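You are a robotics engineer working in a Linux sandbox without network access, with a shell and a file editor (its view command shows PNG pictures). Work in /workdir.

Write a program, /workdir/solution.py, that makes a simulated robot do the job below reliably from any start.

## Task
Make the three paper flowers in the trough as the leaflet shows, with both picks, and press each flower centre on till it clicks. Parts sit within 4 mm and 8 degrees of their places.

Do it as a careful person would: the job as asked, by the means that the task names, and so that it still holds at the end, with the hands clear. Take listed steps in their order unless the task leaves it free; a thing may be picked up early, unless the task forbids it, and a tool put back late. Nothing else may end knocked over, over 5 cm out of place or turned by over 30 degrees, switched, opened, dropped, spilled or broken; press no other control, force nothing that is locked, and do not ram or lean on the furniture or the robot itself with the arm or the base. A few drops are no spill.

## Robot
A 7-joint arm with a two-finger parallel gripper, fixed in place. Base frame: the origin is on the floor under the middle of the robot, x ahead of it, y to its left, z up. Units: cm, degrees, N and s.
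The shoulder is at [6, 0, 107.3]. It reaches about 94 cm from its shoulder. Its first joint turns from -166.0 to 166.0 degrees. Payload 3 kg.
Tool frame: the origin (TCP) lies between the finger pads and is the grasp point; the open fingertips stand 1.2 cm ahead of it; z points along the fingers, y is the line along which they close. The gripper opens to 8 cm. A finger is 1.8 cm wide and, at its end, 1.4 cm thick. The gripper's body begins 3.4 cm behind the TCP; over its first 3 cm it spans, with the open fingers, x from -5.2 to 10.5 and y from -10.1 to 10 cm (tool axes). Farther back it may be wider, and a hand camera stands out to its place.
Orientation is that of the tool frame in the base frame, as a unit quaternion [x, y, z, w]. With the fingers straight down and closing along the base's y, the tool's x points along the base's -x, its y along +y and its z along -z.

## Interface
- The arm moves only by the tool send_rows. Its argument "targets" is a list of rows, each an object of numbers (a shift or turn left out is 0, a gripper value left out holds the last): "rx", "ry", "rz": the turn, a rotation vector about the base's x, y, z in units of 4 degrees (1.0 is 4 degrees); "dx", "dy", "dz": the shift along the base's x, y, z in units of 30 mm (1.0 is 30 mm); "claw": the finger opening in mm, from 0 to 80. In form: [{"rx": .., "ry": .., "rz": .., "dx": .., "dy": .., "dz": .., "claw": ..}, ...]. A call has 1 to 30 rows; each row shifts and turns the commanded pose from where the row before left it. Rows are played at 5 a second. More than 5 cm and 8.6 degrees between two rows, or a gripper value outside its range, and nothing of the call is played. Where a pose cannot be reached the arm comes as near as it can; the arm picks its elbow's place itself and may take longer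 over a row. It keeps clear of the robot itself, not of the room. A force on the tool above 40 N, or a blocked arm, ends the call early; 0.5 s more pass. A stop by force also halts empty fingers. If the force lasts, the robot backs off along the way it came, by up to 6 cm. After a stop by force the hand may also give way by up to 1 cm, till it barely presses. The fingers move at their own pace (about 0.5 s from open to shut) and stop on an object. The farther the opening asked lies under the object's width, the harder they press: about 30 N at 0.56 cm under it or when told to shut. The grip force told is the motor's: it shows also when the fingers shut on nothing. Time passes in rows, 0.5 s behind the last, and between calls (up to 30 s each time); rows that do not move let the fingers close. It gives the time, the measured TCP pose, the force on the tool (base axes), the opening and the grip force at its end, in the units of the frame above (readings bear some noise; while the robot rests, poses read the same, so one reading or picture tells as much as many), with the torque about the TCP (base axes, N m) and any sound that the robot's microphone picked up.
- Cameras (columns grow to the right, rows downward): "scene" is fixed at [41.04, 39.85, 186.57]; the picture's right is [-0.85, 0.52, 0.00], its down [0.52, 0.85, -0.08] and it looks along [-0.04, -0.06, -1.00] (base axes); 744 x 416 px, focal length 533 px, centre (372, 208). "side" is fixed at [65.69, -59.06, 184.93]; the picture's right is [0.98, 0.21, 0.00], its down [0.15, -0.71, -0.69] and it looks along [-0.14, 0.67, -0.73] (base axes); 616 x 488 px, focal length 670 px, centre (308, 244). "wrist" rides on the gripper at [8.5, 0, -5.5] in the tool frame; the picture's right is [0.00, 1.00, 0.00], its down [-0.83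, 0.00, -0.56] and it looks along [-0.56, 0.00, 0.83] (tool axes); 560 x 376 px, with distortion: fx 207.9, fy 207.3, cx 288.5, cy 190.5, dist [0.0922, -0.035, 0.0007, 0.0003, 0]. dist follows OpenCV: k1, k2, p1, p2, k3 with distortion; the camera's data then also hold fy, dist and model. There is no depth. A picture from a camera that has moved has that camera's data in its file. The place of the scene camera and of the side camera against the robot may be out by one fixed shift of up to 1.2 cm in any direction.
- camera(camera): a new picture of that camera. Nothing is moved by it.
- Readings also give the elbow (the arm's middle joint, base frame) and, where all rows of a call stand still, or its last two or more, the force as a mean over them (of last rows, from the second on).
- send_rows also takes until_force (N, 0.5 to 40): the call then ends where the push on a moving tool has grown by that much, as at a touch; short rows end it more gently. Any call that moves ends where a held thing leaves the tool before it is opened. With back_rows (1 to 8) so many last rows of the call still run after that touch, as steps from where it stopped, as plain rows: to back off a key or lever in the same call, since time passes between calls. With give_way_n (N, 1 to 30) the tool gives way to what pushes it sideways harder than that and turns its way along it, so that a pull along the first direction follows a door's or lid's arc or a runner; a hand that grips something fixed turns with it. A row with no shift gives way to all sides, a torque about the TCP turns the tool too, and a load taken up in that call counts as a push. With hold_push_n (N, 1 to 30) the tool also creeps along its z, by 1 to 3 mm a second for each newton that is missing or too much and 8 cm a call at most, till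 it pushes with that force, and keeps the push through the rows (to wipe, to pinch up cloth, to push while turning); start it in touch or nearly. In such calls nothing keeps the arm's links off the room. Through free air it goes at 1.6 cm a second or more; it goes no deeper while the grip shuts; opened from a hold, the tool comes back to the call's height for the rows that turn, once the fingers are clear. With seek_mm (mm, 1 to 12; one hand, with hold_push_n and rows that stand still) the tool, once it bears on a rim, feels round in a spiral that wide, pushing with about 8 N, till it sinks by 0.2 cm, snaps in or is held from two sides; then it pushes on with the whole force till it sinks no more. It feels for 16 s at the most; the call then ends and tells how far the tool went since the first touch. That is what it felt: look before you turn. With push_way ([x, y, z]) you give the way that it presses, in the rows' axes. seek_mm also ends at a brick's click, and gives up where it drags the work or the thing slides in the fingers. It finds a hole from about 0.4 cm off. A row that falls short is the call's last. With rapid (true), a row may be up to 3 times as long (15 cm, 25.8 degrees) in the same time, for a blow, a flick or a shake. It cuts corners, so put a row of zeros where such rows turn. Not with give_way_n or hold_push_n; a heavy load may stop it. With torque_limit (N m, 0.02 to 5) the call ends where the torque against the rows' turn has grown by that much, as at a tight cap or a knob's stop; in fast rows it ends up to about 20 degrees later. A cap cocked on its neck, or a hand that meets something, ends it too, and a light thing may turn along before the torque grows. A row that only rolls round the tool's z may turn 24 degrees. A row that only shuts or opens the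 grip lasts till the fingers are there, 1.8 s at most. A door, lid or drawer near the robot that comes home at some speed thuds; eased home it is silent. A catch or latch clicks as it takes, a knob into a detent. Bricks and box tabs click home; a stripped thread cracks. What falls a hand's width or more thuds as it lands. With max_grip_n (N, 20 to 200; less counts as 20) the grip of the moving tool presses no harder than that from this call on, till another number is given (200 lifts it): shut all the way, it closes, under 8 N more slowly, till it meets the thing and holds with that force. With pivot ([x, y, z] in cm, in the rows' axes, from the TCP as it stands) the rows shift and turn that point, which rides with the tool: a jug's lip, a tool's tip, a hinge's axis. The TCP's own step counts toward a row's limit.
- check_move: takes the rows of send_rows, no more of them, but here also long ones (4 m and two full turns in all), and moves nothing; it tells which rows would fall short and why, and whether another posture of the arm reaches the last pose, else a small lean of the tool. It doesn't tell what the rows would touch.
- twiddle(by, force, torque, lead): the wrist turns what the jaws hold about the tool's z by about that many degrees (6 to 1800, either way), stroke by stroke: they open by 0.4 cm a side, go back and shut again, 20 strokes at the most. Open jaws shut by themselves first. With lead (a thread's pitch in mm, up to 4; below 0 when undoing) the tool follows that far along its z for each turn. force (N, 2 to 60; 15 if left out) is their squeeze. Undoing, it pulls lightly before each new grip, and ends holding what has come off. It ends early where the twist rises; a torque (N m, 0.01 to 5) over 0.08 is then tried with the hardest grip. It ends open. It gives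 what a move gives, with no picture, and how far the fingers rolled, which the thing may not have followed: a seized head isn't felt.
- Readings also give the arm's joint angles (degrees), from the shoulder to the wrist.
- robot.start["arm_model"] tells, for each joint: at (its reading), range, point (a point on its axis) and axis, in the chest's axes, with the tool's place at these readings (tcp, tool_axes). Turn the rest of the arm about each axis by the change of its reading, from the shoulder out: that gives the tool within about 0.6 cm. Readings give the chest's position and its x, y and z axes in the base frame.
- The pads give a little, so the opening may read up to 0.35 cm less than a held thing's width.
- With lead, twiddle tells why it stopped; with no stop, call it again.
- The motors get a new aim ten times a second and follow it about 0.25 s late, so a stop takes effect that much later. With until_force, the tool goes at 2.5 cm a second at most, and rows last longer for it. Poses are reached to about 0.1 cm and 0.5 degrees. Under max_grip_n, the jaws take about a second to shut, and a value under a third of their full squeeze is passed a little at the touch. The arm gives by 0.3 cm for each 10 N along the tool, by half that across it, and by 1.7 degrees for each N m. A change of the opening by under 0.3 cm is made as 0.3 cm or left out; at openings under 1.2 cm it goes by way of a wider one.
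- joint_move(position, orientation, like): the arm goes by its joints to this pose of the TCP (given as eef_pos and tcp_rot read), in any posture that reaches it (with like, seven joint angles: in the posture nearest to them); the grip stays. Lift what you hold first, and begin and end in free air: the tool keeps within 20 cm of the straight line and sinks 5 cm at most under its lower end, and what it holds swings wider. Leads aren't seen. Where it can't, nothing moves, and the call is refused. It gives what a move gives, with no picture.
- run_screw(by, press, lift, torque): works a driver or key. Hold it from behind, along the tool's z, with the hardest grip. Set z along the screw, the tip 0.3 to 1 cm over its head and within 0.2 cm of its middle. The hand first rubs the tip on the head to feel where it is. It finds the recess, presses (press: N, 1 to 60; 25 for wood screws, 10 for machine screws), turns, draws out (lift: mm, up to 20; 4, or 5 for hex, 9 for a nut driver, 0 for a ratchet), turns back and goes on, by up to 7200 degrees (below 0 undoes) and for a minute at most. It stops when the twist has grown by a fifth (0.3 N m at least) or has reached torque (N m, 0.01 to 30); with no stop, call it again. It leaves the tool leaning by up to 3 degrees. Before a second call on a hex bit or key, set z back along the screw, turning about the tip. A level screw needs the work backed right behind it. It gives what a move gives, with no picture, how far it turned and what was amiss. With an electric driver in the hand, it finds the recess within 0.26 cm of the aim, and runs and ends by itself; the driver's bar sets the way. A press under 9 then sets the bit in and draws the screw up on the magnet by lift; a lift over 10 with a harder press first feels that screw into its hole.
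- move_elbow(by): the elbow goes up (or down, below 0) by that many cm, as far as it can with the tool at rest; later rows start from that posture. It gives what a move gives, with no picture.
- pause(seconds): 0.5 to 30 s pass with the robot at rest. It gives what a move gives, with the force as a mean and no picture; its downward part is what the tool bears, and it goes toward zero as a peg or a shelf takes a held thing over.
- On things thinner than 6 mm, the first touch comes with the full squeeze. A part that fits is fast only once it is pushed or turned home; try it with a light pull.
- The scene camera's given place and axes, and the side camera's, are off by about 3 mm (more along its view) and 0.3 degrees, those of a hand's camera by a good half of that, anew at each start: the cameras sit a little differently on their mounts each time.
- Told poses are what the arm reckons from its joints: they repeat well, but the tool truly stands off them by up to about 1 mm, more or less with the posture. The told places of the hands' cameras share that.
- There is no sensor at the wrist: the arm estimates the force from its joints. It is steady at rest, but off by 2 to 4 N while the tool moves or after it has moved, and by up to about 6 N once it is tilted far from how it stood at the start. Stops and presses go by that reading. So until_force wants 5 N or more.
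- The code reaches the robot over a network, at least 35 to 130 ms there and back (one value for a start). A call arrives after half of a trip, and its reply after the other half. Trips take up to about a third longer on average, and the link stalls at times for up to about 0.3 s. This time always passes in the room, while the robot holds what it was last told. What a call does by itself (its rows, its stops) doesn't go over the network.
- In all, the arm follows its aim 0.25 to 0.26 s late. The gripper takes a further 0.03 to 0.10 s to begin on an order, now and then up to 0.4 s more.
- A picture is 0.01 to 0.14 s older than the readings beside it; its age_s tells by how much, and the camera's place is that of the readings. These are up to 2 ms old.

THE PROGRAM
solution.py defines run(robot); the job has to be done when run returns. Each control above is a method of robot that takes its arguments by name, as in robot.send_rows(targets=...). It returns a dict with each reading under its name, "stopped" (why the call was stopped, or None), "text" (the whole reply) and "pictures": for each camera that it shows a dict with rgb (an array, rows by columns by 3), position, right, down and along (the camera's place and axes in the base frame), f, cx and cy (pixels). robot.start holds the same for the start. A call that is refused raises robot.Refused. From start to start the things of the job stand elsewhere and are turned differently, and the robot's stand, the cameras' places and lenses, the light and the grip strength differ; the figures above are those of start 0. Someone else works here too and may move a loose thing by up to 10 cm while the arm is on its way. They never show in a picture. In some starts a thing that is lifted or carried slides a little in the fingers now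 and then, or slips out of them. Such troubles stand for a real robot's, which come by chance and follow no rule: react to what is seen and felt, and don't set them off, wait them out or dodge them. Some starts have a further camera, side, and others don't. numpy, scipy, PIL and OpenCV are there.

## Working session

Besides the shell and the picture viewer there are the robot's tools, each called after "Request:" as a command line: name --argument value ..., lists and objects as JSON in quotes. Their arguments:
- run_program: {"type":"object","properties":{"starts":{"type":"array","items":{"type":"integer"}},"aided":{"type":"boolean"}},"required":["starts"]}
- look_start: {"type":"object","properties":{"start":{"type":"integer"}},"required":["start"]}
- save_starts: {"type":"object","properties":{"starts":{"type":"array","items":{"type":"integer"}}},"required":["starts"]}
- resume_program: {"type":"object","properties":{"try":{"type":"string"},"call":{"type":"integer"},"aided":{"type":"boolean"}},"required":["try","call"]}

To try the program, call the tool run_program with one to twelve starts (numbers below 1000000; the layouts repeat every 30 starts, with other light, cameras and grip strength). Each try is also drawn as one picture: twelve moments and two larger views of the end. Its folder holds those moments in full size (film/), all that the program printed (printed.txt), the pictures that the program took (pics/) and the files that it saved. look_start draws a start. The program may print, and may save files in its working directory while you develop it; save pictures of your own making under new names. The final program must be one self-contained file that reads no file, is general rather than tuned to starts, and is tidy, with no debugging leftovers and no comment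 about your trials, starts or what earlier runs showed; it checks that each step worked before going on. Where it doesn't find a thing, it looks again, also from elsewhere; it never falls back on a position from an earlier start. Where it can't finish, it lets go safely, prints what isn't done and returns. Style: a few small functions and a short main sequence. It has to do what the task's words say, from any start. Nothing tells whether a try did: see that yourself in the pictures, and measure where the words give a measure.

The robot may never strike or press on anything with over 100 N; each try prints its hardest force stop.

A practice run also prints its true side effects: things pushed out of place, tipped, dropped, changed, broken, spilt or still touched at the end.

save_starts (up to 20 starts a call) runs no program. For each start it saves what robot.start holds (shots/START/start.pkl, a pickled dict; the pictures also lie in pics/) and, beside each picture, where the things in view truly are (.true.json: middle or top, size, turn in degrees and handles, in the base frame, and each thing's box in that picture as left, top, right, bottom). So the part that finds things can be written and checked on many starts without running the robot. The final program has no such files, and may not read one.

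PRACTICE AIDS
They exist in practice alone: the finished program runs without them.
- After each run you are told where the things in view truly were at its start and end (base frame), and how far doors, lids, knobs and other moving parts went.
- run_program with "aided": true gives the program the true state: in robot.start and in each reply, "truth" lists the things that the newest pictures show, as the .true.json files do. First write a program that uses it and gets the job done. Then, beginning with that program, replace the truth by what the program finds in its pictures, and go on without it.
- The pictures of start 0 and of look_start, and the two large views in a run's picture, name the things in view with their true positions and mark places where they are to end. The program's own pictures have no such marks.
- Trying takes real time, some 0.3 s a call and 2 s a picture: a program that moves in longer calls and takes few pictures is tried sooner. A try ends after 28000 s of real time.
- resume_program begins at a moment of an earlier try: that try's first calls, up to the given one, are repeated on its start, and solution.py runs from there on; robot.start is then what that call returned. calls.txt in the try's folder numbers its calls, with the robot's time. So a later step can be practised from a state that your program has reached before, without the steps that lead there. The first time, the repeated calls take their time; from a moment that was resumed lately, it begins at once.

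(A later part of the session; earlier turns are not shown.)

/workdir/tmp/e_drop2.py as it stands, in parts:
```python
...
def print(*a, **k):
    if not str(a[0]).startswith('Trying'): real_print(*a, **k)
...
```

```bash
cd /workdir; cat > tmp/fails.py <<'E'
import sys,glob,re,itertools
for d in sorted(glob.glob(f'runs/{sys.argv[1]}_*')):
    L=open(d+'/log.txt').read().split('\n')
    drops=[i for i,l in enumerate(L) if l.startswith('DROP')]
    for i,l in enumerate(L):
        if l.startswith('FAILED'):
            j=max([k for k in drops if k<i] or [0]); print(d[5:],L[j][:80],'lines',j,i)
            ev=[]
            for x in L[j:i]:
                if x.startswith('TROUBLE'): ev.append('T:'+x[8:].replace('the ','')[:40])
                elif 'PLAN' in x: ev.append('P'+' '.join(x.split()[-5:]).split(' ',0)[0].replace('heading ','h').replace(' lean ','l') if 'None' not in x else 'P-')
            print('    ',' | '.join(k+('*%d'%n if n>1 else '') for k,n in ((k,len(list(g))) for k,g in itertools.groupby(ev)))[:420])
            c=[x for x in L[j:i] if ' close ' in x or ' found ' in x and ' '.join(L[j].split()[1:3]) in x and 'None' not in x]
            for x in c[:1]+c[-1:]: print('      ',x[:140])
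E
python3 tmp/fails.py 042
```

```text
042_start102 DROP yellow ring [33.92 56.47 91.9 ] # 442 p 110 lines 584 861
     T:yellow ring is not in hand | P-*8 | P6.03 h-55l2 | P- | P1.24 h92l10 | P3.47 h96l5 | T:yellow ring is not in hand | P6.53 h188l8 | T:hand met something | P1.38 h189l0 | T:yellow ring did not go on*4
        p116 found yellow ring 0.78 [34.01 55.71 75.74] yaw 0.3 tilt 15.2 | err [ 0.02  0.04 -0.  ] yaw 1.3 true tilt 16
        p143 close yellow ring 1.00 [30.85 55.6  75.8 ] yaw 27.3 tilt 0.7 | err [-0.05  0.   -0.02] yaw 0.3 true tilt 1
042_start102 DROP white ring [42.11 29.91 92.21] # 787 p 185 lines 1010 1687
     T:white ring is not in hand | P-*7 | P3.44 h53l0 | T:white ring was not found*3 | P-*17 | T:no room to take white ring | P-*12 | T:no room to take white ring | T:white ring was not found
        p189 found white ring 0.10 [27.8  48.52 74.87] yaw 46.8 tilt 5.5 
        p453 close white ring 0.07 [14.89 49.25 75.98] yaw 4.3 tilt 20.7 
042_start103 DROP red pick [69.96 18.01 95.99] # 24 p 8 lines 29 200
     T:red pick is not in hand | P8.34 h191l43 | T:a pose is out of reach | P8.39 h191l43 | T:a pose is out of reach | P8.37 h191l43 | T:a pose is out of reach | P8.30 h191l43 | T:a pose is out of reach | P8.37 h191l43 | T:a pose is out of reach | P8.36 h191l43 | T:a pose is out of reach | P8.38 h191l43 | T:a pose is out of reach | P8.32 h191l43 | T:a pose is out of reach
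        p12 found red pick 0.90 [68.77 17.89 75.64] yaw -79.3 tilt 90.3 | err [-0.04 -0.04  0.03] yaw -0.3 true tilt 90
        p42 close red pick 0.97 [68.78 17.88 75.67] yaw -79.2 tilt 88.7 | err [-0.03 -0.05  0.13] yaw -0.2 true tilt 90
042_start103 DROP green leaves [18.17 57.38 81.23] # 580 p 125 lines 634 911
     T:green leaves is not in hand | P-*17 | T:no room to take green leaves | P-*17 | T:no room to take green leaves | P-*17 | T:no room to take green leaves | P-*17 | T:no room to take green leaves | P-*17 | T:no room to take green leaves | P-*17 | T:no room to take green leaves | P-*17 | T:no room to take green leaves | P-*17 | T:no room to take green leaves
        p129 found green leaves 0.73 [18.85 56.42 75.59] yaw -6.7 tilt 17.3 | err [ 0.02 -0.11 -0.16] yaw -0.7 true tilt 25
        p159 close green leaves 0.96 [18.83 56.5  75.71] yaw -6.3 tilt 24.3 | err [-0.   -0.08 -0.06] yaw -0.3 true tilt 25
042_start105 DROP blue ring [42.48 29.32 91.9 ] # 400 p 108 lines 576 857
     T:blue ring is not in hand | P-*17 | T:no room to take blue ring | P-*17 | T:no room to take blue ring | P-*17 | T:no room to take blue ring | P-*17 | T:no room to take blue ring | P-*17 | T:no room to take blue ring | P-*17 | T:no room to take blue ring | P-*17 | T:no room to take blue ring | P-*17 | T:no room to take blue ring
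        p114 found blue ring 0.51 [42.2  28.82 74.79] yaw 47.9 tilt 2.3 | err [-0.11 -0.   -0.24] yaw -1.1 true tilt 0
        p144 close blue ring 0.99 [42.27 28.85 74.84] yaw 49.0 tilt 0.7 | err [-0.06  0.03 -0.18] yaw -0.0 true tilt 0
042_start108 DROP green leaves [27.53 58.98 81.34] # 207 p 52 lines 258 551
     T:green leaves is not in hand | P-*19 | T:no room to take green leaves | P-*19 | T:no room to take green leaves | P-*19 | T:no room to take green leaves | P-*19 | T:no room to take green leaves | P-*19 | T:no room to take green leaves | P-*19 | T:no room to take green leaves | P-*19 | T:no room to take green leaves | P-*19 | T:no room to take green leaves
        p56 found green leaves 0.62 [27.98 59.24 75.63] yaw 114.2 tilt 34.7 | err [ 0.03  0.04 -0.28] yaw 0.2 true tilt 42
        p86 close green leaves 0.89 [27.93 59.22 75.81] yaw 113.7 tilt 41.8 | err [ 0.02  0.05 -0.14] yaw -0.3 true tilt 42
042_start110 DROP green leaves [37.95 40.39 90.28] # 219 p 59 lines 284 551
     T:green leaves is not in hand | P-*16 | T:no room to take green leaves | P-*16 | T:no room to take green leaves | P-*16 | T:no room to take green leaves | P-*16 | T:no room to take green leaves | P-*16 | T:no room to take green leaves | P-*16 | T:no room to take green leaves | P-*16 | T:no room to take green leaves | P-*16 | T:no room to take green leaves
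        p63 found green leaves 0.40 [38.18 40.21 74.86] yaw 96.5 tilt 1.0 | err [-0.01  0.01 -0.06] yaw -0.5 true tilt 0
        p93 close green leaves 0.94 [38.14 40.19 74.99] yaw 96.7 tilt 0.8 | err [-0.07 -0.01  0.06] yaw -0.3 true tilt 0
042_start113 DROP red pick [55.19 38.11 96.07] # 26 p 8 lines 30 479
     T:red pick is not in hand | P-*19 | T:no room to take red pick | P-*7 | P18.76 h129l12 | P-*7 | T:no room to take red pick | T:red pick was not found | P-*7 | P15.72 h193l0 | P-*7 | T:no room to take red pick | T:red pick was not found*2
        p12 found red pick 0.00 [61.96 15.36 75.24] yaw 170.0 tilt 2.4 
        p202 found red pick 0.03 [ 93.6  -12.68  75.03] yaw -39.9 tilt 89.7 
042_start113 DROP light brown stem [43.72 37.29 98.41] # 584 p 225 lines 600 697
     T:light brown stem is not in hand | T:a pose is out of reach*8
        p229 found light brown stem 0.07 [66.56 30.78 76.09] yaw 1.0 tilt 9.7 
        p241 found light brown stem 0.14 [117.94  11.36  75.18] yaw -44.7 tilt 91.8 
042_start113 DROP green leaves [32.6  46.88 81.27] # 793 p 270 lines 852 1146
     T:green leaves is not in hand | P-*19 | T:no room to take green leaves | P-*19 | T:no room to take green leaves | P-*19 | T:no room to take green leaves | P-*19 | T:no room to take green leaves | P-*19 | T:no room to take green leaves | P-*19 | T:no room to take green leaves | P-*19 | T:no room to take green leaves | P-*19 | T:no room to take green leaves
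        p274 found green leaves 0.80 [33.18 46.52 75.45] yaw 100.7 tilt 0.8 | err [-0.02 -0.18  0.02] yaw 0.7 true tilt 0
        p304 close green leaves 0.98 [33.14 46.56 75.41] yaw 100.5 tilt 0.4 | err [-0.07 -0.14 -0.02] yaw 0.5 true tilt 0
042_start118 DROP light brown stem [56.41 31.66 98.41] # 123 p 34 lines 161 362
     T:light brown stem is not in hand | P-*7 | T:no room to take light brown stem | P-*7 | T:no room to take light brown stem | P-*7 | T:no room to take light brown stem | P-*7 | T:no room to take light brown stem | P-*7 | T:no room to take light brown stem | P-*7 | T:no room to take light brown stem | P-*7 | T:no room to take light brown stem | P-*7 | T:no room to take light brown stem
        p38 found light brown stem 0.05 [67.08 12.81 78.84] yaw 0.2 tilt 11.0 
        p82 close light brown stem 0.55 [107.98  -5.74  75.41] yaw -45.2 tilt 93.1 
042_start119 DROP red pick [82.61 15.6  95.84] # 27 p 8 lines 29 213
     T:red pick is not in hand | P-*6 | P2.00 h52l21 | P-*8 | T:no room to take red pick | P-*6 | T:no room to take red pick | P-*8 | T:no room to take red pick | P-*8 | T:no room to take red pick | P-*6 | T:no room to take red pick | P-*8 | T:no room to take red pick | P-*6 | T:no room to take red pick
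        p12 found red pick 0.55 [82.14 15.7  76.83] yaw 142.1 tilt 0.7 | err [-0.05 -0.06 -0.01] yaw -0.9 true tilt 0
        p42 close red pick 0.96 [85.55 15.27 75.82] yaw 78.4 tilt 93.9 | err [ 0.04 -0.1   0.02] yaw 0.4 true tilt 90
```

```bash
cd /workdir && cat build.sh exp.sh from.sh && wc -l src/*.py && cat src/a_geometry.py src/b_things.py
```

```text
#!/bin/bash
cd /workdir
cat src/a_geometry.py src/b_things.py src/c_vision.py src/d_arm.py src/e_job.py > core.py
if [ "$1" = final ]; then grep -v '^ *note(' core.py > solution.py; else cat core.py src/z_dev.py > solution.py; fi
printf '\n\ndef note(*a): pass\n' >> core.py
python3 -m py_compile solution.py && wc -l solution.py
#!/bin/bash
# usage: exp.sh file : core + dev logging + experiment's own run()
cd /workdir; ./build.sh >/dev/null; cat $1 >> solution.py; python3 -m py_compile solution.py
#!/bin/bash
# usage: from.sh DONE UNTIL
cd /workdir; ./exp.sh tmp/e_from.py; echo "DONE, UNTIL, FLIP = $1, $2, 0" >> solution.py
   64 src/a_geometry.py
  192 src/b_things.py
  257 src/c_vision.py
  120 src/d_arm.py
  688 src/e_job.py
   65 src/z_dev.py
 1386 total
"""Makes the three paper flowers and sets both picks, as the leaflet shows.

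Every thing has a small model of convex pieces. Its pose is found by fitting the model's outline to
the wrist camera's pictures: on the table, in the hand and in its place. Units are cm and degrees.
"""
import copy
import itertools

import cv2
import numpy as np
from numpy.linalg import inv, norm
from scipy.spatial.transform import Rotation

TABLE, TRAY_FLOOR, PEG_TOP, OVER_ALL = 75.0, 75.5, 76.3, 90.5
SHOULDER = np.array([6.0, 0.0, 107.3])


class Trouble(Exception):
    """A step did not work out."""


# ---------------------------------------------------------------- poses (4 x 4 matrices)

def shift(x=0.0, y=0.0, z=0.0):
    pose = np.eye(4)
    pose[:3, 3] = x, y, z
    return pose


def turn(x=0.0, y=0.0, z=0.0):
    pose = np.eye(4)
    pose[:3, :3] = Rotation.from_rotvec([x, y, z], degrees=True).as_matrix()
    return pose


def turn_of(pose):
    return Rotation.from_matrix(pose[:3, :3]).as_rotvec(degrees=True)


def carry(pose, points):
    return np.asarray(points) @ pose[:3, :3].T + pose[:3, 3]


def placed_at(pose, position):
    return shift(*(position - pose[:3, 3])) @ pose


def bearing(vector):
    return np.degrees(np.arctan2(vector[1], vector[0]))


def tilt_of(pose):
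    return np.degrees(np.arccos(np.clip(pose[2, 2], -1, 1)))


def level(pose):
    return shift(*pose[:3, 3]) @ turn(z=bearing(pose[:3, 0]))


def hand_at(position, heading, lean=0.0):
    """Fingers down, the camera looking along the heading, the fingers tipped that way by lean."""
    return shift(*position) @ turn(z=heading) @ turn(y=180 - lean)


# ---------------------------------------------------------------- shapes (lists of convex pieces)

def box(xs, ys, zs):
    return np.array([(x, y, z) for x in xs for y in ys for z in zs], float)


def lathe(*profile):
    a = np.linspace(0, 2 * np.pi, 24, endpoint=False)
    return np.vstack([np.c_[r * np.cos(a), r * np.sin(a), np.full(len(a), z)] for r, z in profile])


def spun(piece, count):
    return [carry(turn(z=360 * k / count), piece) for k in range(count)]


def bounds(pieces):
    return np.array([box(*zip(piece.min(0), piece.max(0))) for piece in pieces])


def pick_shape(*lobes):
    heads = [np.array([(x, y, z) for x, z in lobe for y in (-0.15, 0.15)]) for lobe in lobes]
    return [box((-0.4, 0.4), (-0.15, 0.15), (0, 4))] + [piece for head in heads for piece in spun(head, 2)]


def stem_shape(length):
    return [lathe((0.3, 0), (0.45, 0.15), (0.45, 4)), lathe((0.35, 4), (0.35, length - 2.4)),
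            lathe((0.24, length - 2.4), (0.24, length - 0.18), (0.12, length))]


def leaf_shape():
    rib = (0.6, 0.2, 0.33), (1.07, 0.7, 0.46), (1.85, 0.75, 0.68), (2.83, 0, 0.95)
    blade = np.vstack([box((x,), (-y, y), (z - 0.1, z)) for x, y, z in rib])
    return [lathe((0.7, 0), (0.7, 0.9))] + spun(blade, 2)


def ring_shape(petals, radius, height, tip_length, half_width):
    a = np.linspace(-np.pi / 2, np.pi / 2, 11)
    x, y = np.r_[radius - tip_length * (1 - np.cos(a)), 0.5, 0.5], np.r_[half_width * np.sin(a), -0.3, 0.3]
    z = 0.1 + (height - 0.1) * ((np.hypot(x, y) - 0.5) / (radius - 0.5)) ** 1.4
    return [lathe((0.6, 0), (0.6, 0.8))] + spun(np.r_[np.c_[x, y, z], np.c_[x, y, z - 0.06]], petals)


def hand_shape(gap):
    """Both fingers, the hand's body, the camera with its stalk, and the wrist, in the tool frame."""
    y = gap / 2
    tip = box((-0.92, 0.92), (y, y + 1.4), (-0.7, 1.15))
    link = np.r_[box((-0.92, 0.92), (y + 0.8, y + 1.9), (-0.5,)), box((-1.2, 1.2), (y + 0.8, y + 2.9), (-3.4,))]
    return spun(tip, 2) + spun(link, 2) + [
        box((-2.3, 2.3), (-10.2, 10.2), (-3.4, -5)), box((-3.3, 3.3), (-10.2, 10.2), (-5, -12)),
        box((-5.3, 0), (-4.5, 4.5), (-3.6, -12)), box((7.2, 11.6), (-2.3, 2.3), (-4.6, -9.5)),
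        box((0, 11), (-2, 2), (-6.2, -12)), box((-6.5, 6.5), (-6.5, 6.5), (-11, -30))]


PEGS = np.array([box((-0.55, 0.55), (-0.55, 0.55), (0.5, 2)) + (x, y, 0) for x in (-8.5, 0, 8.5) for y in (-8.5, 0, 8.5)])

# Hue with its tolerance, and the ranges of saturation and brightness, with the table taken as white.
COLOURS = {
    'red': (0, 9, .4, .8, .35, 1.15), 'teal': (186, 12, .3, .75, .3, 1.15), 'green': (100, 9, .28, .65, .3, 1.1),
    'light green': (84, 9, .3, .65, .5, 1.25), 'dark green': (135, 16, .22, .65, .15, .65),
    'light brown': (22, 7, .3, .62, .35, .9), 'pink': (331, 14, .18, .55, .55, 1.35),
    'yellow': (50, 7, .36, .8, .5, 1.35), 'blue': (211, 8, .3, .65, .5, 1.4), 'white': (230, 999, 0, .06, .8, 1.4),
    'orange': (28, 7, .5, .85, .5, 1.3), 'purple': (265, 10, .3, .65, .3, 1.15), 'brown': (15, 8, .24, .55, .15, .68),
    'cream': (50, 14, .07, .24, .36, 1.35), 'clay': (18, 6, .27, .62, .55, 1.2), 'soil': (40, 7, .11, .26, .6, 1.1),
    'dark': (0, 999, 0, 1, 0, .5), 'wood': (36, 6, .26, .55, .45, 1.1), 'slate': (223, 18, .11, .28, .4, .95),
    'grey': (0, 999, 0, .07, .38, 1.4), 'print': (0, 999, .24, .8, .4, 1.1)}


# How a lying part may be taken: the places along it, the hand's turns and rolls, the fingertips' depth under its axis.
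WHEN_LYING = {'pick': ((5.05,), (0, 180), (0,), 0.22), 'stem': ((5.2, 6.5, 8.2, 1.5), (0, 180), (0, 4, -4), 0.38),
              'centre': ((0.7,), range(0, 360, 30), (0,), 0.6)}


class Thing:
    """Something on the table. Its pose is kept relative to its host, once it sits in or on one."""

    def __init__(self, name, colours, pieces, turns, solid=None, marks=None):
        self.name, self.colours, self.pieces, self.turns, self.marks = name, colours, pieces, turns, marks
        self.solid = bounds(solid or pieces)
        corners = np.vstack(pieces)
        self.middle, self.size = (corners.min(0) + corners.max(0)) / 2, np.ptp(corners, axis=0)
        self.host = self.local = self.home = self.last_place = None

    @property
    def pose(self):
        return self.host.pose @ self.local if self.host else self.local

    def put(self, pose, host=None):
        self.host, self.local = host, inv(host.pose) @ pose if host else pose
        if pose is not None:
            self.last_place = pose[:3, 3]

    def spins(self):
        """The turns about its axis that leave it looking the same (a round thing has turns = 0)."""
        return [turn(z=angle) for angle in np.arange(0, 360, 360 / (self.turns or 24))]


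class Part(Thing):
    """A piece of the kit: where it goes (seat, in its base's frame) and how the jaws take it."""

    def __init__(self, kind, colour, pieces, turns, base, seat, depth, grip_height, width, grip_turn=0):
        super().__init__(f'{colour} {kind}', [colour], pieces, turns)
        self.kind, self.base, self.seat, self.depth = kind, base, seat, depth
        self.grip, self.width = shift(z=grip_height) @ turn(z=grip_turn), width
        self.angle, self.taken = 0.0, False
        if colour == 'cream':
            self.colours += ['white']

    def rests(self):
        """The ways it can rest on the table: a list of standing poses and, if it can topple, one of lying poses."""
        groups = [[turn(z=angle) for angle in range(0, 360 // (self.turns or 360), 12)]]
        if self.kind in WHEN_LYING:
            groups.append([shift(z=self.size[1] / 2) @ turn(z=angle) @ turn(x=90) for angle in range(0, 360, 12)])
        return [[shift(z=TABLE + 0.25) @ rest for rest in group] for group in groups]

    def put_loose(self, pose):
        """Takes a measured pose; if that is nearly upright, the part counts as upright about its grip."""
        if tilt_of(pose) < 8:
            pose = placed_at(level(pose), carry(pose, self.grip[:3, 3]) - level(pose)[:3, :3] @ self.grip[:3, 3])
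        self.put(pose, self.host)

    def grasps(self):
        """Poses of the hand on the part, in groups that hold it alike, each group with a cost."""
        pose = self.pose
        if tilt_of(pose) > 50 and self.kind in WHEN_LYING:
            places, sides, rolls, depth = WHEN_LYING[self.kind]
            for roll, place, side, lean in itertools.product(rolls, places, sides, (-43, -35, 22, 12, 0)):
                corner = carry(pose, (0, 0, place)) - (0, 0, depth - 0.03 * abs(roll))
                hand = hand_at(corner, bearing(pose[:3, 2]) + side, lean) @ turn(roll)
                cost = 0.4 * places.index(place) + abs(roll) / 4 + 6 * (side % 90 > 0)
                yield cost, [hand @ shift(-0.92 * np.sign(lean), 0, -1.15)]
            return
        leans, offsets = (0, 7, -7, 14, -14, 21, -21, 28, -32), [(0, 0, 0)]
        if self.kind == 'stem':
            leans += (35,)
        if self.kind == 'centre':
            leans, offsets = leans + (-43,), [(0, y, z) for z in (0, 0.35) for y in (0, 0.35, -0.35)]
        for lean, offset, side in itertools.product(leans, offsets, (90, -90)):
            grip = self.grip @ hand_at(offset, side, lean)
            yield 2 * norm(offset), [pose @ spin @ grip for spin in self.spins()]


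def make_trough():
    holes = [lathe((0.44, 4.47)) + (x, 0.6, 0) for x in (-7.5, 0, 7.5)]
    slots = [box((x - 0.47, x + 0.47), (-2.16, -1.84), (4.47,)) for x in (-3.75, 3.75)]
    body = box((-11.62, 11.62), (-3.94, 3.94), (0, 4.83))
    return Thing('trough', ['clay', 'soil'], [body], 1, marks=holes + slots)


def make_tray():
    rims = spun(box((12.8, 13.5), (-15.5, 15.5), (0, 1)), 2) + spun(box((-13.5, 13.5), (14.8, 15.5), (0, 1)), 2)
    return Thing('tray', ['slate'], [box((-13.4, 13.4), (-15.4, 15.4), (0, 1))], 2, solid=rims)


def make_racks():
    """The two racks, in their tray's frame, and the places where a stem or a pick can stand in them."""
    racks = Thing('racks', ['wood'], [box((-7.5, 11.5), (-10.5, -7.5), (0.5, 2.5)),
                                      box((-4.25, 8.75), (-1.3, 1.3), (0.5, 1.9))], 1)
    racks.places = {'stem': [shift(x, -9, 0.5) for x in (-4.5, 2, 8.5)], 'pick': [shift(x, 0, 0.5) for x in (-1.5, 6)]}
    return racks


def make_leaflet():
    """It is found by its large coloured panel. Its y axis runs up the sheet."""
    panel, sheet = box((0.8, 19), (2.2, 8.4), (0,)), box((-21, 21), (0, 31), (-4, 0))
    return Thing('leaflet', ['print'], [panel], 1, solid=[sheet])


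def make_parts(trough):
    """The leaflet's steps, in its order."""
    heart = pick_shape([(0, 3.4), (.45, 3.74), (.99, 4.27), (1.28, 4.94), (1.09, 5.53), (.52, 5.72), (0, 5.22)])
    butterfly = pick_shape([(0, 4), (.91, 4.49), (1.4, 5.17), (1.13, 5.72), (.57, 5.56), (0, 4.9)],
                           [(0, 3.7), (.86, 3.43), (1.19, 3.75), (.91, 4.49), (0, 4.5)])
    parts = [Part('pick', 'red', heart, 2, trough, shift(-3.75, -2, 2.1), 2.5, 5.5, 2.6),
             Part('pick', 'teal', butterfly, 2, trough, shift(3.75, -2, 2.1), 2.5, 5.5, 2.8)]
    stems = [Part('stem', colour, stem_shape(length), 0, trough, shift(x, 0.6, 2.1), 2.5, length - 2.4, 0.7)
             for colour, x, length in (('light green', -7.5, 8.8), ('dark green', 0, 11.8), ('light brown', 7.5, 10.3))]
    parts += sorted(stems, key=lambda stem: -stem.size[2])
    parts += [Part('leaves', 'green', leaf_shape(), 2, stem, shift(z=4) @ turn(z=20), stem.size[2] - 4, 1.3, 1.4, 90)
              for stem in stems]
    large = ('pink', 6, 5.54, .85, 1.18), ('yellow', 10, 5.6, .81, .69), ('blue', 5, 5.42, .82, 1.31)
    small = ('white', 6, 4, .54, .79), ('orange', 8, 4, .57, .62), ('purple', 5, 3.87, .57, .89)
    for rings, radius, height, depth, grip_height in (large, 2.8, 1.16, 2.4, 1.3), (small, 2, 1.05, 1.6, 1.7):
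        for stem, (colour, petals, width, *outline) in zip(stems, rings):
            ring = Part('ring', colour, ring_shape(petals, radius, height, *outline), petals, stem,
                        shift(z=stem.size[2] - depth), depth, grip_height, width)
            ring.grip = shift(x=(radius - width / 2) * (petals % 2)) @ ring.grip
            parts.append(ring)
    dome = [lathe((0.8, 0), (0.8, 1.25), (0.72, 1.41), (0.4, 1.53), (0, 1.6))]
    return parts + [Part('centre', colour, dome, 0, stem, shift(z=stem.size[2] - 0.8), 0.8, 1.5, 1.6)
                    for stem, colour in zip(stems, ('yellow', 'brown', 'cream'))]
```

```bash
cd /workdir && cat src/c_vision.py src/d_arm.py
```

```text
# ---------------------------------------------------------------- seeing

MOUNT = shift(8.5, 0, -5.47) @ turn(y=-34) @ turn(z=90)
FLAT = (1, 1, 0.05, 0.1, 0.1, 15)
CLOSE = (5, 3, 2, 1.5)


def sample(image, uv):
    uv = np.float32(uv)
    return cv2.remap(np.float32(image), uv[..., 0], uv[..., 1], cv2.INTER_LINEAR, borderMode=cv2.BORDER_REPLICATE)


def grown(mask, pixels):
    return cv2.dilate(np.uint8(mask), cv2.getStructuringElement(cv2.MORPH_ELLIPSE, (2 * pixels + 1,) * 2)) > 0


def filled(polygons, size):
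    mask = np.zeros(size, np.uint8)
    for uv in polygons:
        cv2.fillConvexPoly(mask, np.int32(cv2.convexHull(np.float32(uv)) * 16), 1, shift=4)
    return mask > 0


def white_of(pixels, earlier):
    """The colour of the table, which is the brightest of the greys. It is kept near what earlier pictures gave."""
    usual = np.median(earlier, axis=0) if earlier else np.ones(3)
    greyness = (pixels / usual).min(1) / (pixels / usual).max(1)
    greys = pixels[(greyness > (0.91 if earlier else 0.78)) | (pixels.min(1) > 235)]
    if len(greys) < 100:
        return usual
    white = np.median(greys[greys[:, 1] >= np.percentile(greys[:, 1], 55)], axis=0) / usual
    return usual * np.clip(white / white[1], 0.97, 1.03) * max(white[1], 0.85) if earlier else white


class View:
    """A wrist picture, straightened and colour-balanced, with the poses of the camera and the tool."""

    def __init__(self, picture, gap, mount_error, whites=()):
        told = shift(*picture['position'])
        told[:3, :3] = np.transpose([picture['right'], picture['down'], picture['along']])
        self.tool = told @ inv(MOUNT)
        self.camera = self.tool @ shift(*mount_error) @ MOUNT
        self.lens = np.array([[picture['f'], 0, picture['cx']], [0, picture['fy'], picture['cy']], [0, 0, 1]])
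        self.size = picture['rgb'].shape[:2]
        maps = cv2.initUndistortRectifyMap(self.lens, np.array(picture['dist']), None, self.lens, self.size[::-1], 5)
        rgb = cv2.remap(np.float32(picture['rgb']), *maps, cv2.INTER_CUBIC).clip(1)
        self.hidden = grown(rgb.max(2) <= 1, 3) | grown(self.silhouette(hand_shape(gap)[:5], self.tool), 2)
        self.hidden[[0, -1]] = self.hidden[:, [0, -1]] = True
        self.white = white_of(rgb[~self.hidden], whites)
        self.rgb = np.float32(rgb / self.white)
        self.hsv = cv2.cvtColor(cv2.GaussianBlur(self.rgb, (0, 0), 0.7), cv2.COLOR_RGB2HSV)
        self.likenesses = {}

    def from_tool(self):
        """The same picture, for measuring in the tool frame. In the hand's shadow white looks grey."""
        view = copy.copy(self)
        view.camera, view.likenesses = inv(self.tool) @ self.camera, {'white': self.likeness(['grey'])}
        return view

    def hiding(self, mask):
        view = copy.copy(self)
        view.hidden = self.hidden | grown(mask, 2)
        return view

    def project(self, points):
        p = carry(inv(self.camera), points)
        return (p[..., :2] / np.maximum(p[..., 2:], 1)) @ self.lens[:2, :2] + self.lens[:2, 2]

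    def at_height(self, uv, z):
        ray = self.camera[:3, :3] @ inv(self.lens) @ [*uv, 1]
        return self.camera[:3, 3] + ray * (z - self.camera[2, 3]) / min(ray[2], -0.05)

    def scale(self, point):
        """Pixels for each cm at that point."""
        return self.lens[0, 0] / max(carry(inv(self.camera), point)[2], 4)

    def silhouette(self, pieces, pose):
        return filled([self.project(carry(pose, piece)) for piece in pieces], self.size)

    def likeness(self, colours):
        """How well each pixel matches one of these colours, from 0 to 1."""
        for colour in set(colours) - set(self.likenesses):
            hue, tolerance, s0, s1, v0, v1 = COLOURS[colour]
            h, s, v = cv2.split(self.hsv)
            off = [((h - hue + 180) % 360 - 180) / tolerance, (s - s.clip(s0, s1)) / (0.012 + 0.16 * s0),
                   (v - v.clip(v0, v1)) / 0.1]
            self.likenesses[colour] = np.exp(-np.square(off).sum(0) / 2)
        return np.max([self.likenesses[colour] for colour in colours], axis=0)


def outline(view, pieces, pose, above):
    """Points along the visible outline, in the base frame, with their outward normals in the picture."""
    points, normals = [], []
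    for piece in pieces:
        corners = carry(pose, piece)
        uv = view.project(corners)
        a = cv2.convexHull(np.float32(uv), returnPoints=False)[:, 0]
        b = np.roll(a, -1)
        length = norm(uv[b] - uv[a], axis=1) + 1e-9
        steps = np.interp(np.arange(0, length.sum(), 2), np.r_[0, length.cumsum()], np.arange(len(a) + 1))
        k = steps.astype(int) % len(a)
        points.append(corners[a[k]] + (steps % 1)[:, None] * (corners[b[k]] - corners[a[k]]))
        normals.append((uv[b] - uv[a])[k, ::-1] * [1, -1] / length[k, None])
    points, normals = np.vstack(points), np.vstack(normals)
    uv = view.project(points)[None]
    covered = sample(view.silhouette(pieces, pose), uv + 2 * normals)[0] + 9 * sample(view.hidden, uv)[0]
    free = (covered < 0.5) & (carry(inv(pose), points)[:, 2] > above)
    return points[free], normals[free]


def find_edges(view, colours, uv, normals, reach):
    """How far along each normal the thing's colour ends, in pixels, and how clear that edge is."""
    t = np.arange(-reach - 2.5, reach + 2.6, 0.5)
    at = uv[:, None] + normals[:, None] * t[:, None]
    aside = 0.8 * normals[:, None, ::-1] * [1, -1]
    rgb = sum(sample(view.rgb, at + k * aside) for k in (-1, 0, 1)) / 3
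    step = norm(rgb[:, 4:] - rgb[:, :-4], axis=2)[:, 2:-2]
    like = sample(view.likeness(colours), at)
    worth = (step * like[:, :-8] * (1 - 0.7 * like[:, 8:]))[:, 1:-1] * (1 - 0.5 * (t[5:-5] / reach) ** 2)
    worth *= (step[:, 1:-1] >= step[:, :-2]) & (step[:, 1:-1] >= step[:, 2:])
    i, k = np.arange(len(uv)), worth.argmax(1)
    a, b, c = step[i, k], step[i, k + 1], step[i, k + 2]
    return t[5:-5][k] + np.clip((c - a) / (8 * b - 4 * a - 4 * c + 1e-9), -0.5, 0.5), np.minimum(worth[i, k] / 0.05, 1)


def fit(thing, pose, views, spread, frame=None, above=-9, reaches=(8, 5, 3, 2, 1.5)):
    """Moves the pose till its outline lies on the edges seen; gives it and the share of the outline that does.

    spread is how far the pose may be off along and about the axes of frame. What lies lower on the thing
    than above is not used. A seventh unknown takes up how much blur widens the outline.
    """
    frame = shift(*pose[:3, 3]) if frame is None else frame
    stiffness = np.diag(1 / np.r_[spread[:3], np.radians(spread[3:]), 0.25] ** 2)
    layers = [(thing.pieces, thing.colours)] + ([(thing.marks, ['dark'])] if thing.marks else [])
    change, moved = np.zeros(7), pose
    for reach in reaches:
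        slopes, misses, clear = [np.zeros((0, 7))], [[]], [[]]
        for view, (pieces, colours) in itertools.product(views, layers):
            points, normals = outline(view, pieces, moved, above)
            if len(points):
                miss, clearness = find_edges(view, colours, view.project(points), normals, reach)
                p = carry(inv(view.camera), points)
                pull = np.c_[normals, -(normals * p[:, :2]).sum(1) / p[:, 2]] * view.lens[0, 0] / p[:, 2:]
                pull = pull @ view.camera[:3, :3].T @ frame[:3, :3]
                slopes.append(np.c_[pull, np.cross(carry(inv(frame), points) - change[:3], pull), np.ones(len(p))])
                misses.append(miss - change[6])
                clear.append(clearness)
        slopes, misses, clear = map(np.concatenate, (slopes, misses, clear))
        step = np.zeros(7)
        for softness in reach, reach / 2, reach / 3:
            weighted = slopes.T * clear / (1 + ((misses - slopes @ step) / softness) ** 2) ** 2
            step = np.linalg.solve(weighted @ slopes + stiffness, weighted @ misses - stiffness @ change)
        change += step
        moved = frame @ shift(*change[:3]) @ turn(*np.degrees(change[3:6])) @ inv(frame) @ pose
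    return moved, np.sum(clear * (abs(misses - slopes @ step) < 1)) / max(len(clear), 10)


def best_fit(thing, poses, views, spread, enough=0.8, favour=0.0, **options):
    """The fit from the first of these poses, unless that is not good enough and another is better by favour."""
    first = fit(thing, poses[0], views, spread, **options)
    others = [fit(thing, pose, views, spread, **options) for pose in poses[1:] if first[1] < enough]
    return max([first] + [other for other in others if other[1] > first[1] + favour], key=lambda result: result[1])


def seen_share(view, thing, pose, above=-9):
    return fit(thing, pose, [view], (0.05,) * 6, above=above, reaches=(2, 1.5))[1]


def slide(view, thing, pose, radius, ignore=False):
    """Shifts the pose sideways to where its silhouette best covers the thing's colour; gives a score too."""
    middle = carry(pose, thing.middle)
    polygons = [view.project(carry(pose, piece)) for piece in thing.pieces]
    band, reach = int(np.clip(0.6 * view.scale(middle), 3, 8)), int(radius * view.scale(middle)) + 1
    corner = np.floor(np.vstack(polygons).min(0)) - band - 1
    size = np.int32(np.vstack(polygons).max(0) - corner) + band + 2
    if size.max() > 900:
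        return 0.0, pose
    inside = filled([uv - corner for uv in polygons], size[::-1])
    around = grown(inside, band) & ~grown(inside, 1)
    like = np.float32(np.where(view.hidden | ignore, 0.2, view.likeness(thing.colours)))
    window = cv2.warpAffine(like, np.c_[np.eye(2), reach - corner], size + 2 * reach, borderValue=0.2)
    scores = cv2.matchTemplate(window, np.float32(inside / max(inside.sum(), 1) - around / around.sum()), cv2.TM_CCORR)
    _, score, _, best = cv2.minMaxLoc(scores)
    return score, shift(*(view.at_height(view.project(middle) + best - reach, middle[2]) - middle)) @ pose


def merit(view, thing, pose, share, ignore=False):
    """How well the thing matches at this pose, by its edges, its colour and its dark marks: 0 to 1."""
    score = share * slide(view, thing, pose, 0, ignore)[0]
    if thing.marks:
        spots = view.project(carry(pose, [mark.mean(0) for mark in thing.marks]))
        score *= np.clip(1.4 - 1.2 * sample(view.hsv[..., 2], spots[None]).mean(), 0.1, 1)
    return score


def find(view, thing, rests, near, radius, spread, ignore=False):
    """The best match within radius of near, for the thing resting in one of these ways: (merit, pose)."""
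    height = np.mean([carry(rest, thing.middle)[2] for rest in rests])
    blur = max(np.sort(thing.size)[1] * view.scale([*near[:2], height]) / 3, 1.5)
    like = np.float32(view.likeness(thing.colours) * ~(view.hidden | ignore))
    blobs = cv2.GaussianBlur(like, (0, 0), blur) - 0.7 * cv2.GaussianBlur(like, (0, 0), 2.5 * blur)
    peaks = np.argwhere((blobs == cv2.dilate(blobs, np.ones((int(3 * blur),) * 2))) & (blobs > 0.03))
    spots = [view.at_height((u, v), height) for v, u in sorted(peaks, key=lambda peak: -blobs[tuple(peak)])]
    matches = []
    for spot in [spot for spot in spots if norm(spot[:2] - near[:2]) < radius][:8]:
        for reach in thing.size.max() / 2, thing.size.max() / 5:
            poses = [shift(*(spot - carry(rest, thing.middle))[:2]) @ rest for rest in rests]
            tries = sorted((slide(view, thing, pose, reach, ignore) for pose in poses), key=lambda t: -t[0])
            spot = carry(tries[0][1], thing.middle)
        matches += tries[:2]
    results = [(0.0, None)]
    for _, pose in sorted(matches, key=lambda match: -match[0])[:6]:
        pose, share = fit(thing, pose, [view], spread)
        results.append((merit(view, thing, pose, share, ignore), pose))
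    return max(results, key=lambda result: result[0])


def locate(part, views, near, radius):
    """The best match for a part that may stand or lie at any height, from two pictures: (merit, pose)."""
    tilt, results = 1 if part.kind == 'centre' else 10, [(0.0, None)]
    for view, rests, colours in itertools.product(views, part.rests(), {(part.colours[0],), tuple(part.colours)}):
        thing = Thing(part.name, colours, part.pieces, part.turns)
        pose = find(view, thing, rests, near, radius, FLAT)[1]
        if pose is not None:
            middle = carry(pose, part.middle)
            poses = [shift(*(view.at_height(view.project(middle), middle[2] + z) - middle)) @ pose
                     for z in np.arange(0, 5, 0.8)]
            pose, share = best_fit(part, poses, views, (1, 1, 1, tilt, tilt, 15), frame=shift(*middle))
            if carry(pose, np.vstack(part.pieces))[:, 2].min() > TABLE - 0.6:
                results.append((np.mean([merit(other, thing, pose, share) for other in views]), pose))
    return max(results, key=lambda result: result[0])


def find_trays(view):
    """The poses of the trays, each begun from the rectangle round a large slate-coloured patch."""
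    mask = cv2.morphologyEx(np.uint8((view.likeness(['slate']) > 0.4) & ~view.hidden), cv2.MORPH_OPEN, np.ones((3, 3)))
    borders = cv2.findContours(mask, cv2.RETR_EXTERNAL, cv2.CHAIN_APPROX_SIMPLE)[0]
    boxes = [cv2.minAreaRect(np.float32([view.at_height(uv, TABLE + 0.9)[:2] for uv in border[:, 0]]))
             for border in borders if cv2.contourArea(border) > 900]
    tray, poses = make_tray(), []
    for middle, _, angle in [rectangle for rectangle in boxes if 18 < min(rectangle[1]) and max(rectangle[1]) < 36]:
        starts = [shift(*middle, TABLE) @ turn(z=angle + spin) @ shift(x, y)
                  for x, y in ((0, 0), (0, 2), (0, -2), (2, 0), (-2, 0)) for spin in (0, 90)]
        pose, share = best_fit(tray, starts, [view], FLAT)
        note('tray', share, pose)
        poses += [level(pose)] * int(share > 0.55)
    return poses


def mount_error(view, gap):
    """How far the camera sits off its told place, from where it sees the dark fingertips."""
    tips = Thing('fingertips', ['dark'], spun(box((-0.96, 0.96), (gap / 2, gap / 2 + 0.88), (-0.46, 0.9)), 2), 2)
    view.hidden = view.silhouette([box((-0.9, 0.9), (-gap / 2 - 0.1, gap / 2 + 0.1), (-0.4, 0.85))], view.tool)
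    pose, share = fit(tips, view.tool, [view], (0.3,) * 3 + (0.01,) * 3, view.tool, reaches=(10, 7, 5, 3, 2, 1.5))
    return -(inv(view.tool) @ pose)[:3, 3], share


# ---------------------------------------------------------------- moving

def raised(pose, height):
    return shift(z=height) @ pose


def heading_of(pose):
    """Where the hand's camera looks, unwrapped into the range that the wrist can turn through."""
    away = bearing(pose[:3, 3] - SHOULDER)
    return away + (bearing(pose[:3, 1]) - 90 - away + 140) % 360 - 140


def path(start, end, step=3.0):
    """Poses that ease from start to end, turning the way that the wrist allows."""
    swing, way = heading_of(end) - heading_of(start), end[:3, 3] - start[:3, 3]
    rest = turn_of(end @ inv(turn(z=swing) @ start))
    count = int(max(norm(way) / step, (abs(swing) + norm(rest)) / 5)) + 1
    return [placed_at(turn(*(t * rest)) @ turn(z=t * swing) @ start, start[:3, 3] + t * way)
            for t in (1 - np.cos(np.linspace(0, np.pi, count + 1)[1:])) / 2]


def strain(pose):
    """How awkward the arm finds a pose, by its stretch, its wrist's twist and the lean. Under 1.3 is easy."""
    away, along = pose[:3, 3] - SHOULDER, pose[:3, 2]
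    outward = away * [1, 1, 0] - along * (away[:2] @ along[:2])
    stretch = norm(away - 20.7 * along - 8.8 * outward / norm(outward))
    lean = 180 - tilt_of(pose)
    twist = abs(heading_of(pose) - bearing(away) - 40) + min(lean, 25)
    return twist / 200 + 0.06 * max(twist - 110, 0) + max(stretch - 68, 0) ** 2 + 0.04 * lean


def clearance(boxes, others):
    """The least gap between two sets of boxes, each given by its eight corners (below 0 where they overlap)."""
    def gaps(first, second):
        axes = first[:, [4, 2, 1]] - first[:, :1]
        axes /= norm(axes, axis=2, keepdims=True)
        own, other = np.einsum('iak,ick->iac', axes, first), np.einsum('iak,jck->ijac', axes, second)
        return np.maximum(other.min(3) - own.max(2)[:, None], own.min(2)[:, None] - other.max(3)).max(2)
    return np.maximum(gaps(boxes, others), gaps(others, boxes).T).min()


class Arm:
    """Moves the robot. aim is the pose last commanded, pose the one measured."""

    def __init__(self, robot):
        self.robot, self.mount_error, self.whites, self.clicked = robot, np.zeros(3), [], False
        self.take(robot.start, True)

    def take(self, reply, stopped):
        self.reply, self.gap = reply, reply['finger_gap']
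        self.pose = shift(*reply['eef_pos'])
        self.pose[:3, :3] = Rotation.from_quat(reply['tcp_rot']).as_matrix()
        if stopped:
            self.aim = self.pose

    def rows_to(self, poses):
        """Rows through these poses, rounded as the robot rounds them, and the pose at which they end."""
        rows, aim = [], self.aim
        for pose in poses:
            step, swing = (pose - aim)[:3, 3].round(2), turn_of(pose @ inv(aim)).round(1)
            rows.append(dict(zip(('dx', 'dy', 'dz', 'rx', 'ry', 'rz'), np.r_[step / 3, swing / 4].tolist())))
            aim = placed_at(turn(*swing) @ aim, aim[:3, 3] + step)
        return rows, aim

    def reaches(self, pose):
        """Tells whether the arm can come down to this pose from above. The robot is asked where in doubt."""
        over = raised(pose, max(OVER_ALL + 4 - pose[2, 3], 0))
        if max(strain(pose), strain(over)) < 1.3:
            return True
        poses = path(self.aim, over)
        rows = self.rows_to(poses[::len(poses) // 20 + 1] + [over, pose, raised(pose, -0.5)])[0]
        return 'would fall short' not in self.robot.check_move(targets=rows)

    def play(self, poses, gap=None, **options):
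        """Sends rows through these poses; tells whether all were played."""
        for first in range(0, len(poses), 30):
            rows, self.aim = self.rows_to(poses[first:first + 30])
            if gap is not None:
                rows[0]['claw'] = float(np.clip(10 * gap, 0, 80))
            reply = self.robot.send_rows(targets=rows, **options)
            self.take(reply, reply['stopped'])
            self.clicked |= 'snap' in reply['text'] or 'click' in reply['text']
            note('rows', self, len(rows), gap, options)
            if reply['stopped']:
                return False
        return True

    def go(self, pose, gap=None, step=3.0, **options):
        """Moves through free air."""
        for _ in range(4):
            played = self.play(path(self.aim, pose, step), gap, **options)
            if played and norm((self.pose - pose)[:3, 3]) < 0.6:
                return
            if not played and 'left the tool' not in self.reply['stopped']:
                raise Trouble('the hand met something')
            self.aim = self.pose
        raise Trouble('a pose is out of reach')

    def settle(self, pose):
        """Spirals in on a nearby pose, which frees the joints' friction and lands closer than a straight move."""
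        spiral = [shift(*(0.025 * k * np.array([np.cos(2.1 * k), np.sin(2.1 * k)]))) @ pose for k in range(8, -1, -1)]
        for _ in range(3):
            if self.play(path(self.aim, pose)[:-1] + spiral) and norm((self.pose - pose)[:3, 3]) < 0.1:
                break
            self.aim = self.pose

    def jaws(self, gap, force=20):
        self.play([self.aim], gap, max_grip_n=force)

    def swing_to(self, pose):
        away = bearing(pose[:3, 3] - SHOULDER)
        self.take(self.robot.joint_move(position=pose[:3, 3].tolist(), like=[away, -30, 0, 140, 0, 65, away],
                                        orientation=Rotation.from_matrix(pose[:3, :3]).as_quat().tolist()), True)

    def look(self):
        view = View(self.robot.camera(camera='wrist')['pictures']['wrist'], self.gap, self.mount_error, self.whites)
        self.whites.append(view.white)
        return view
```

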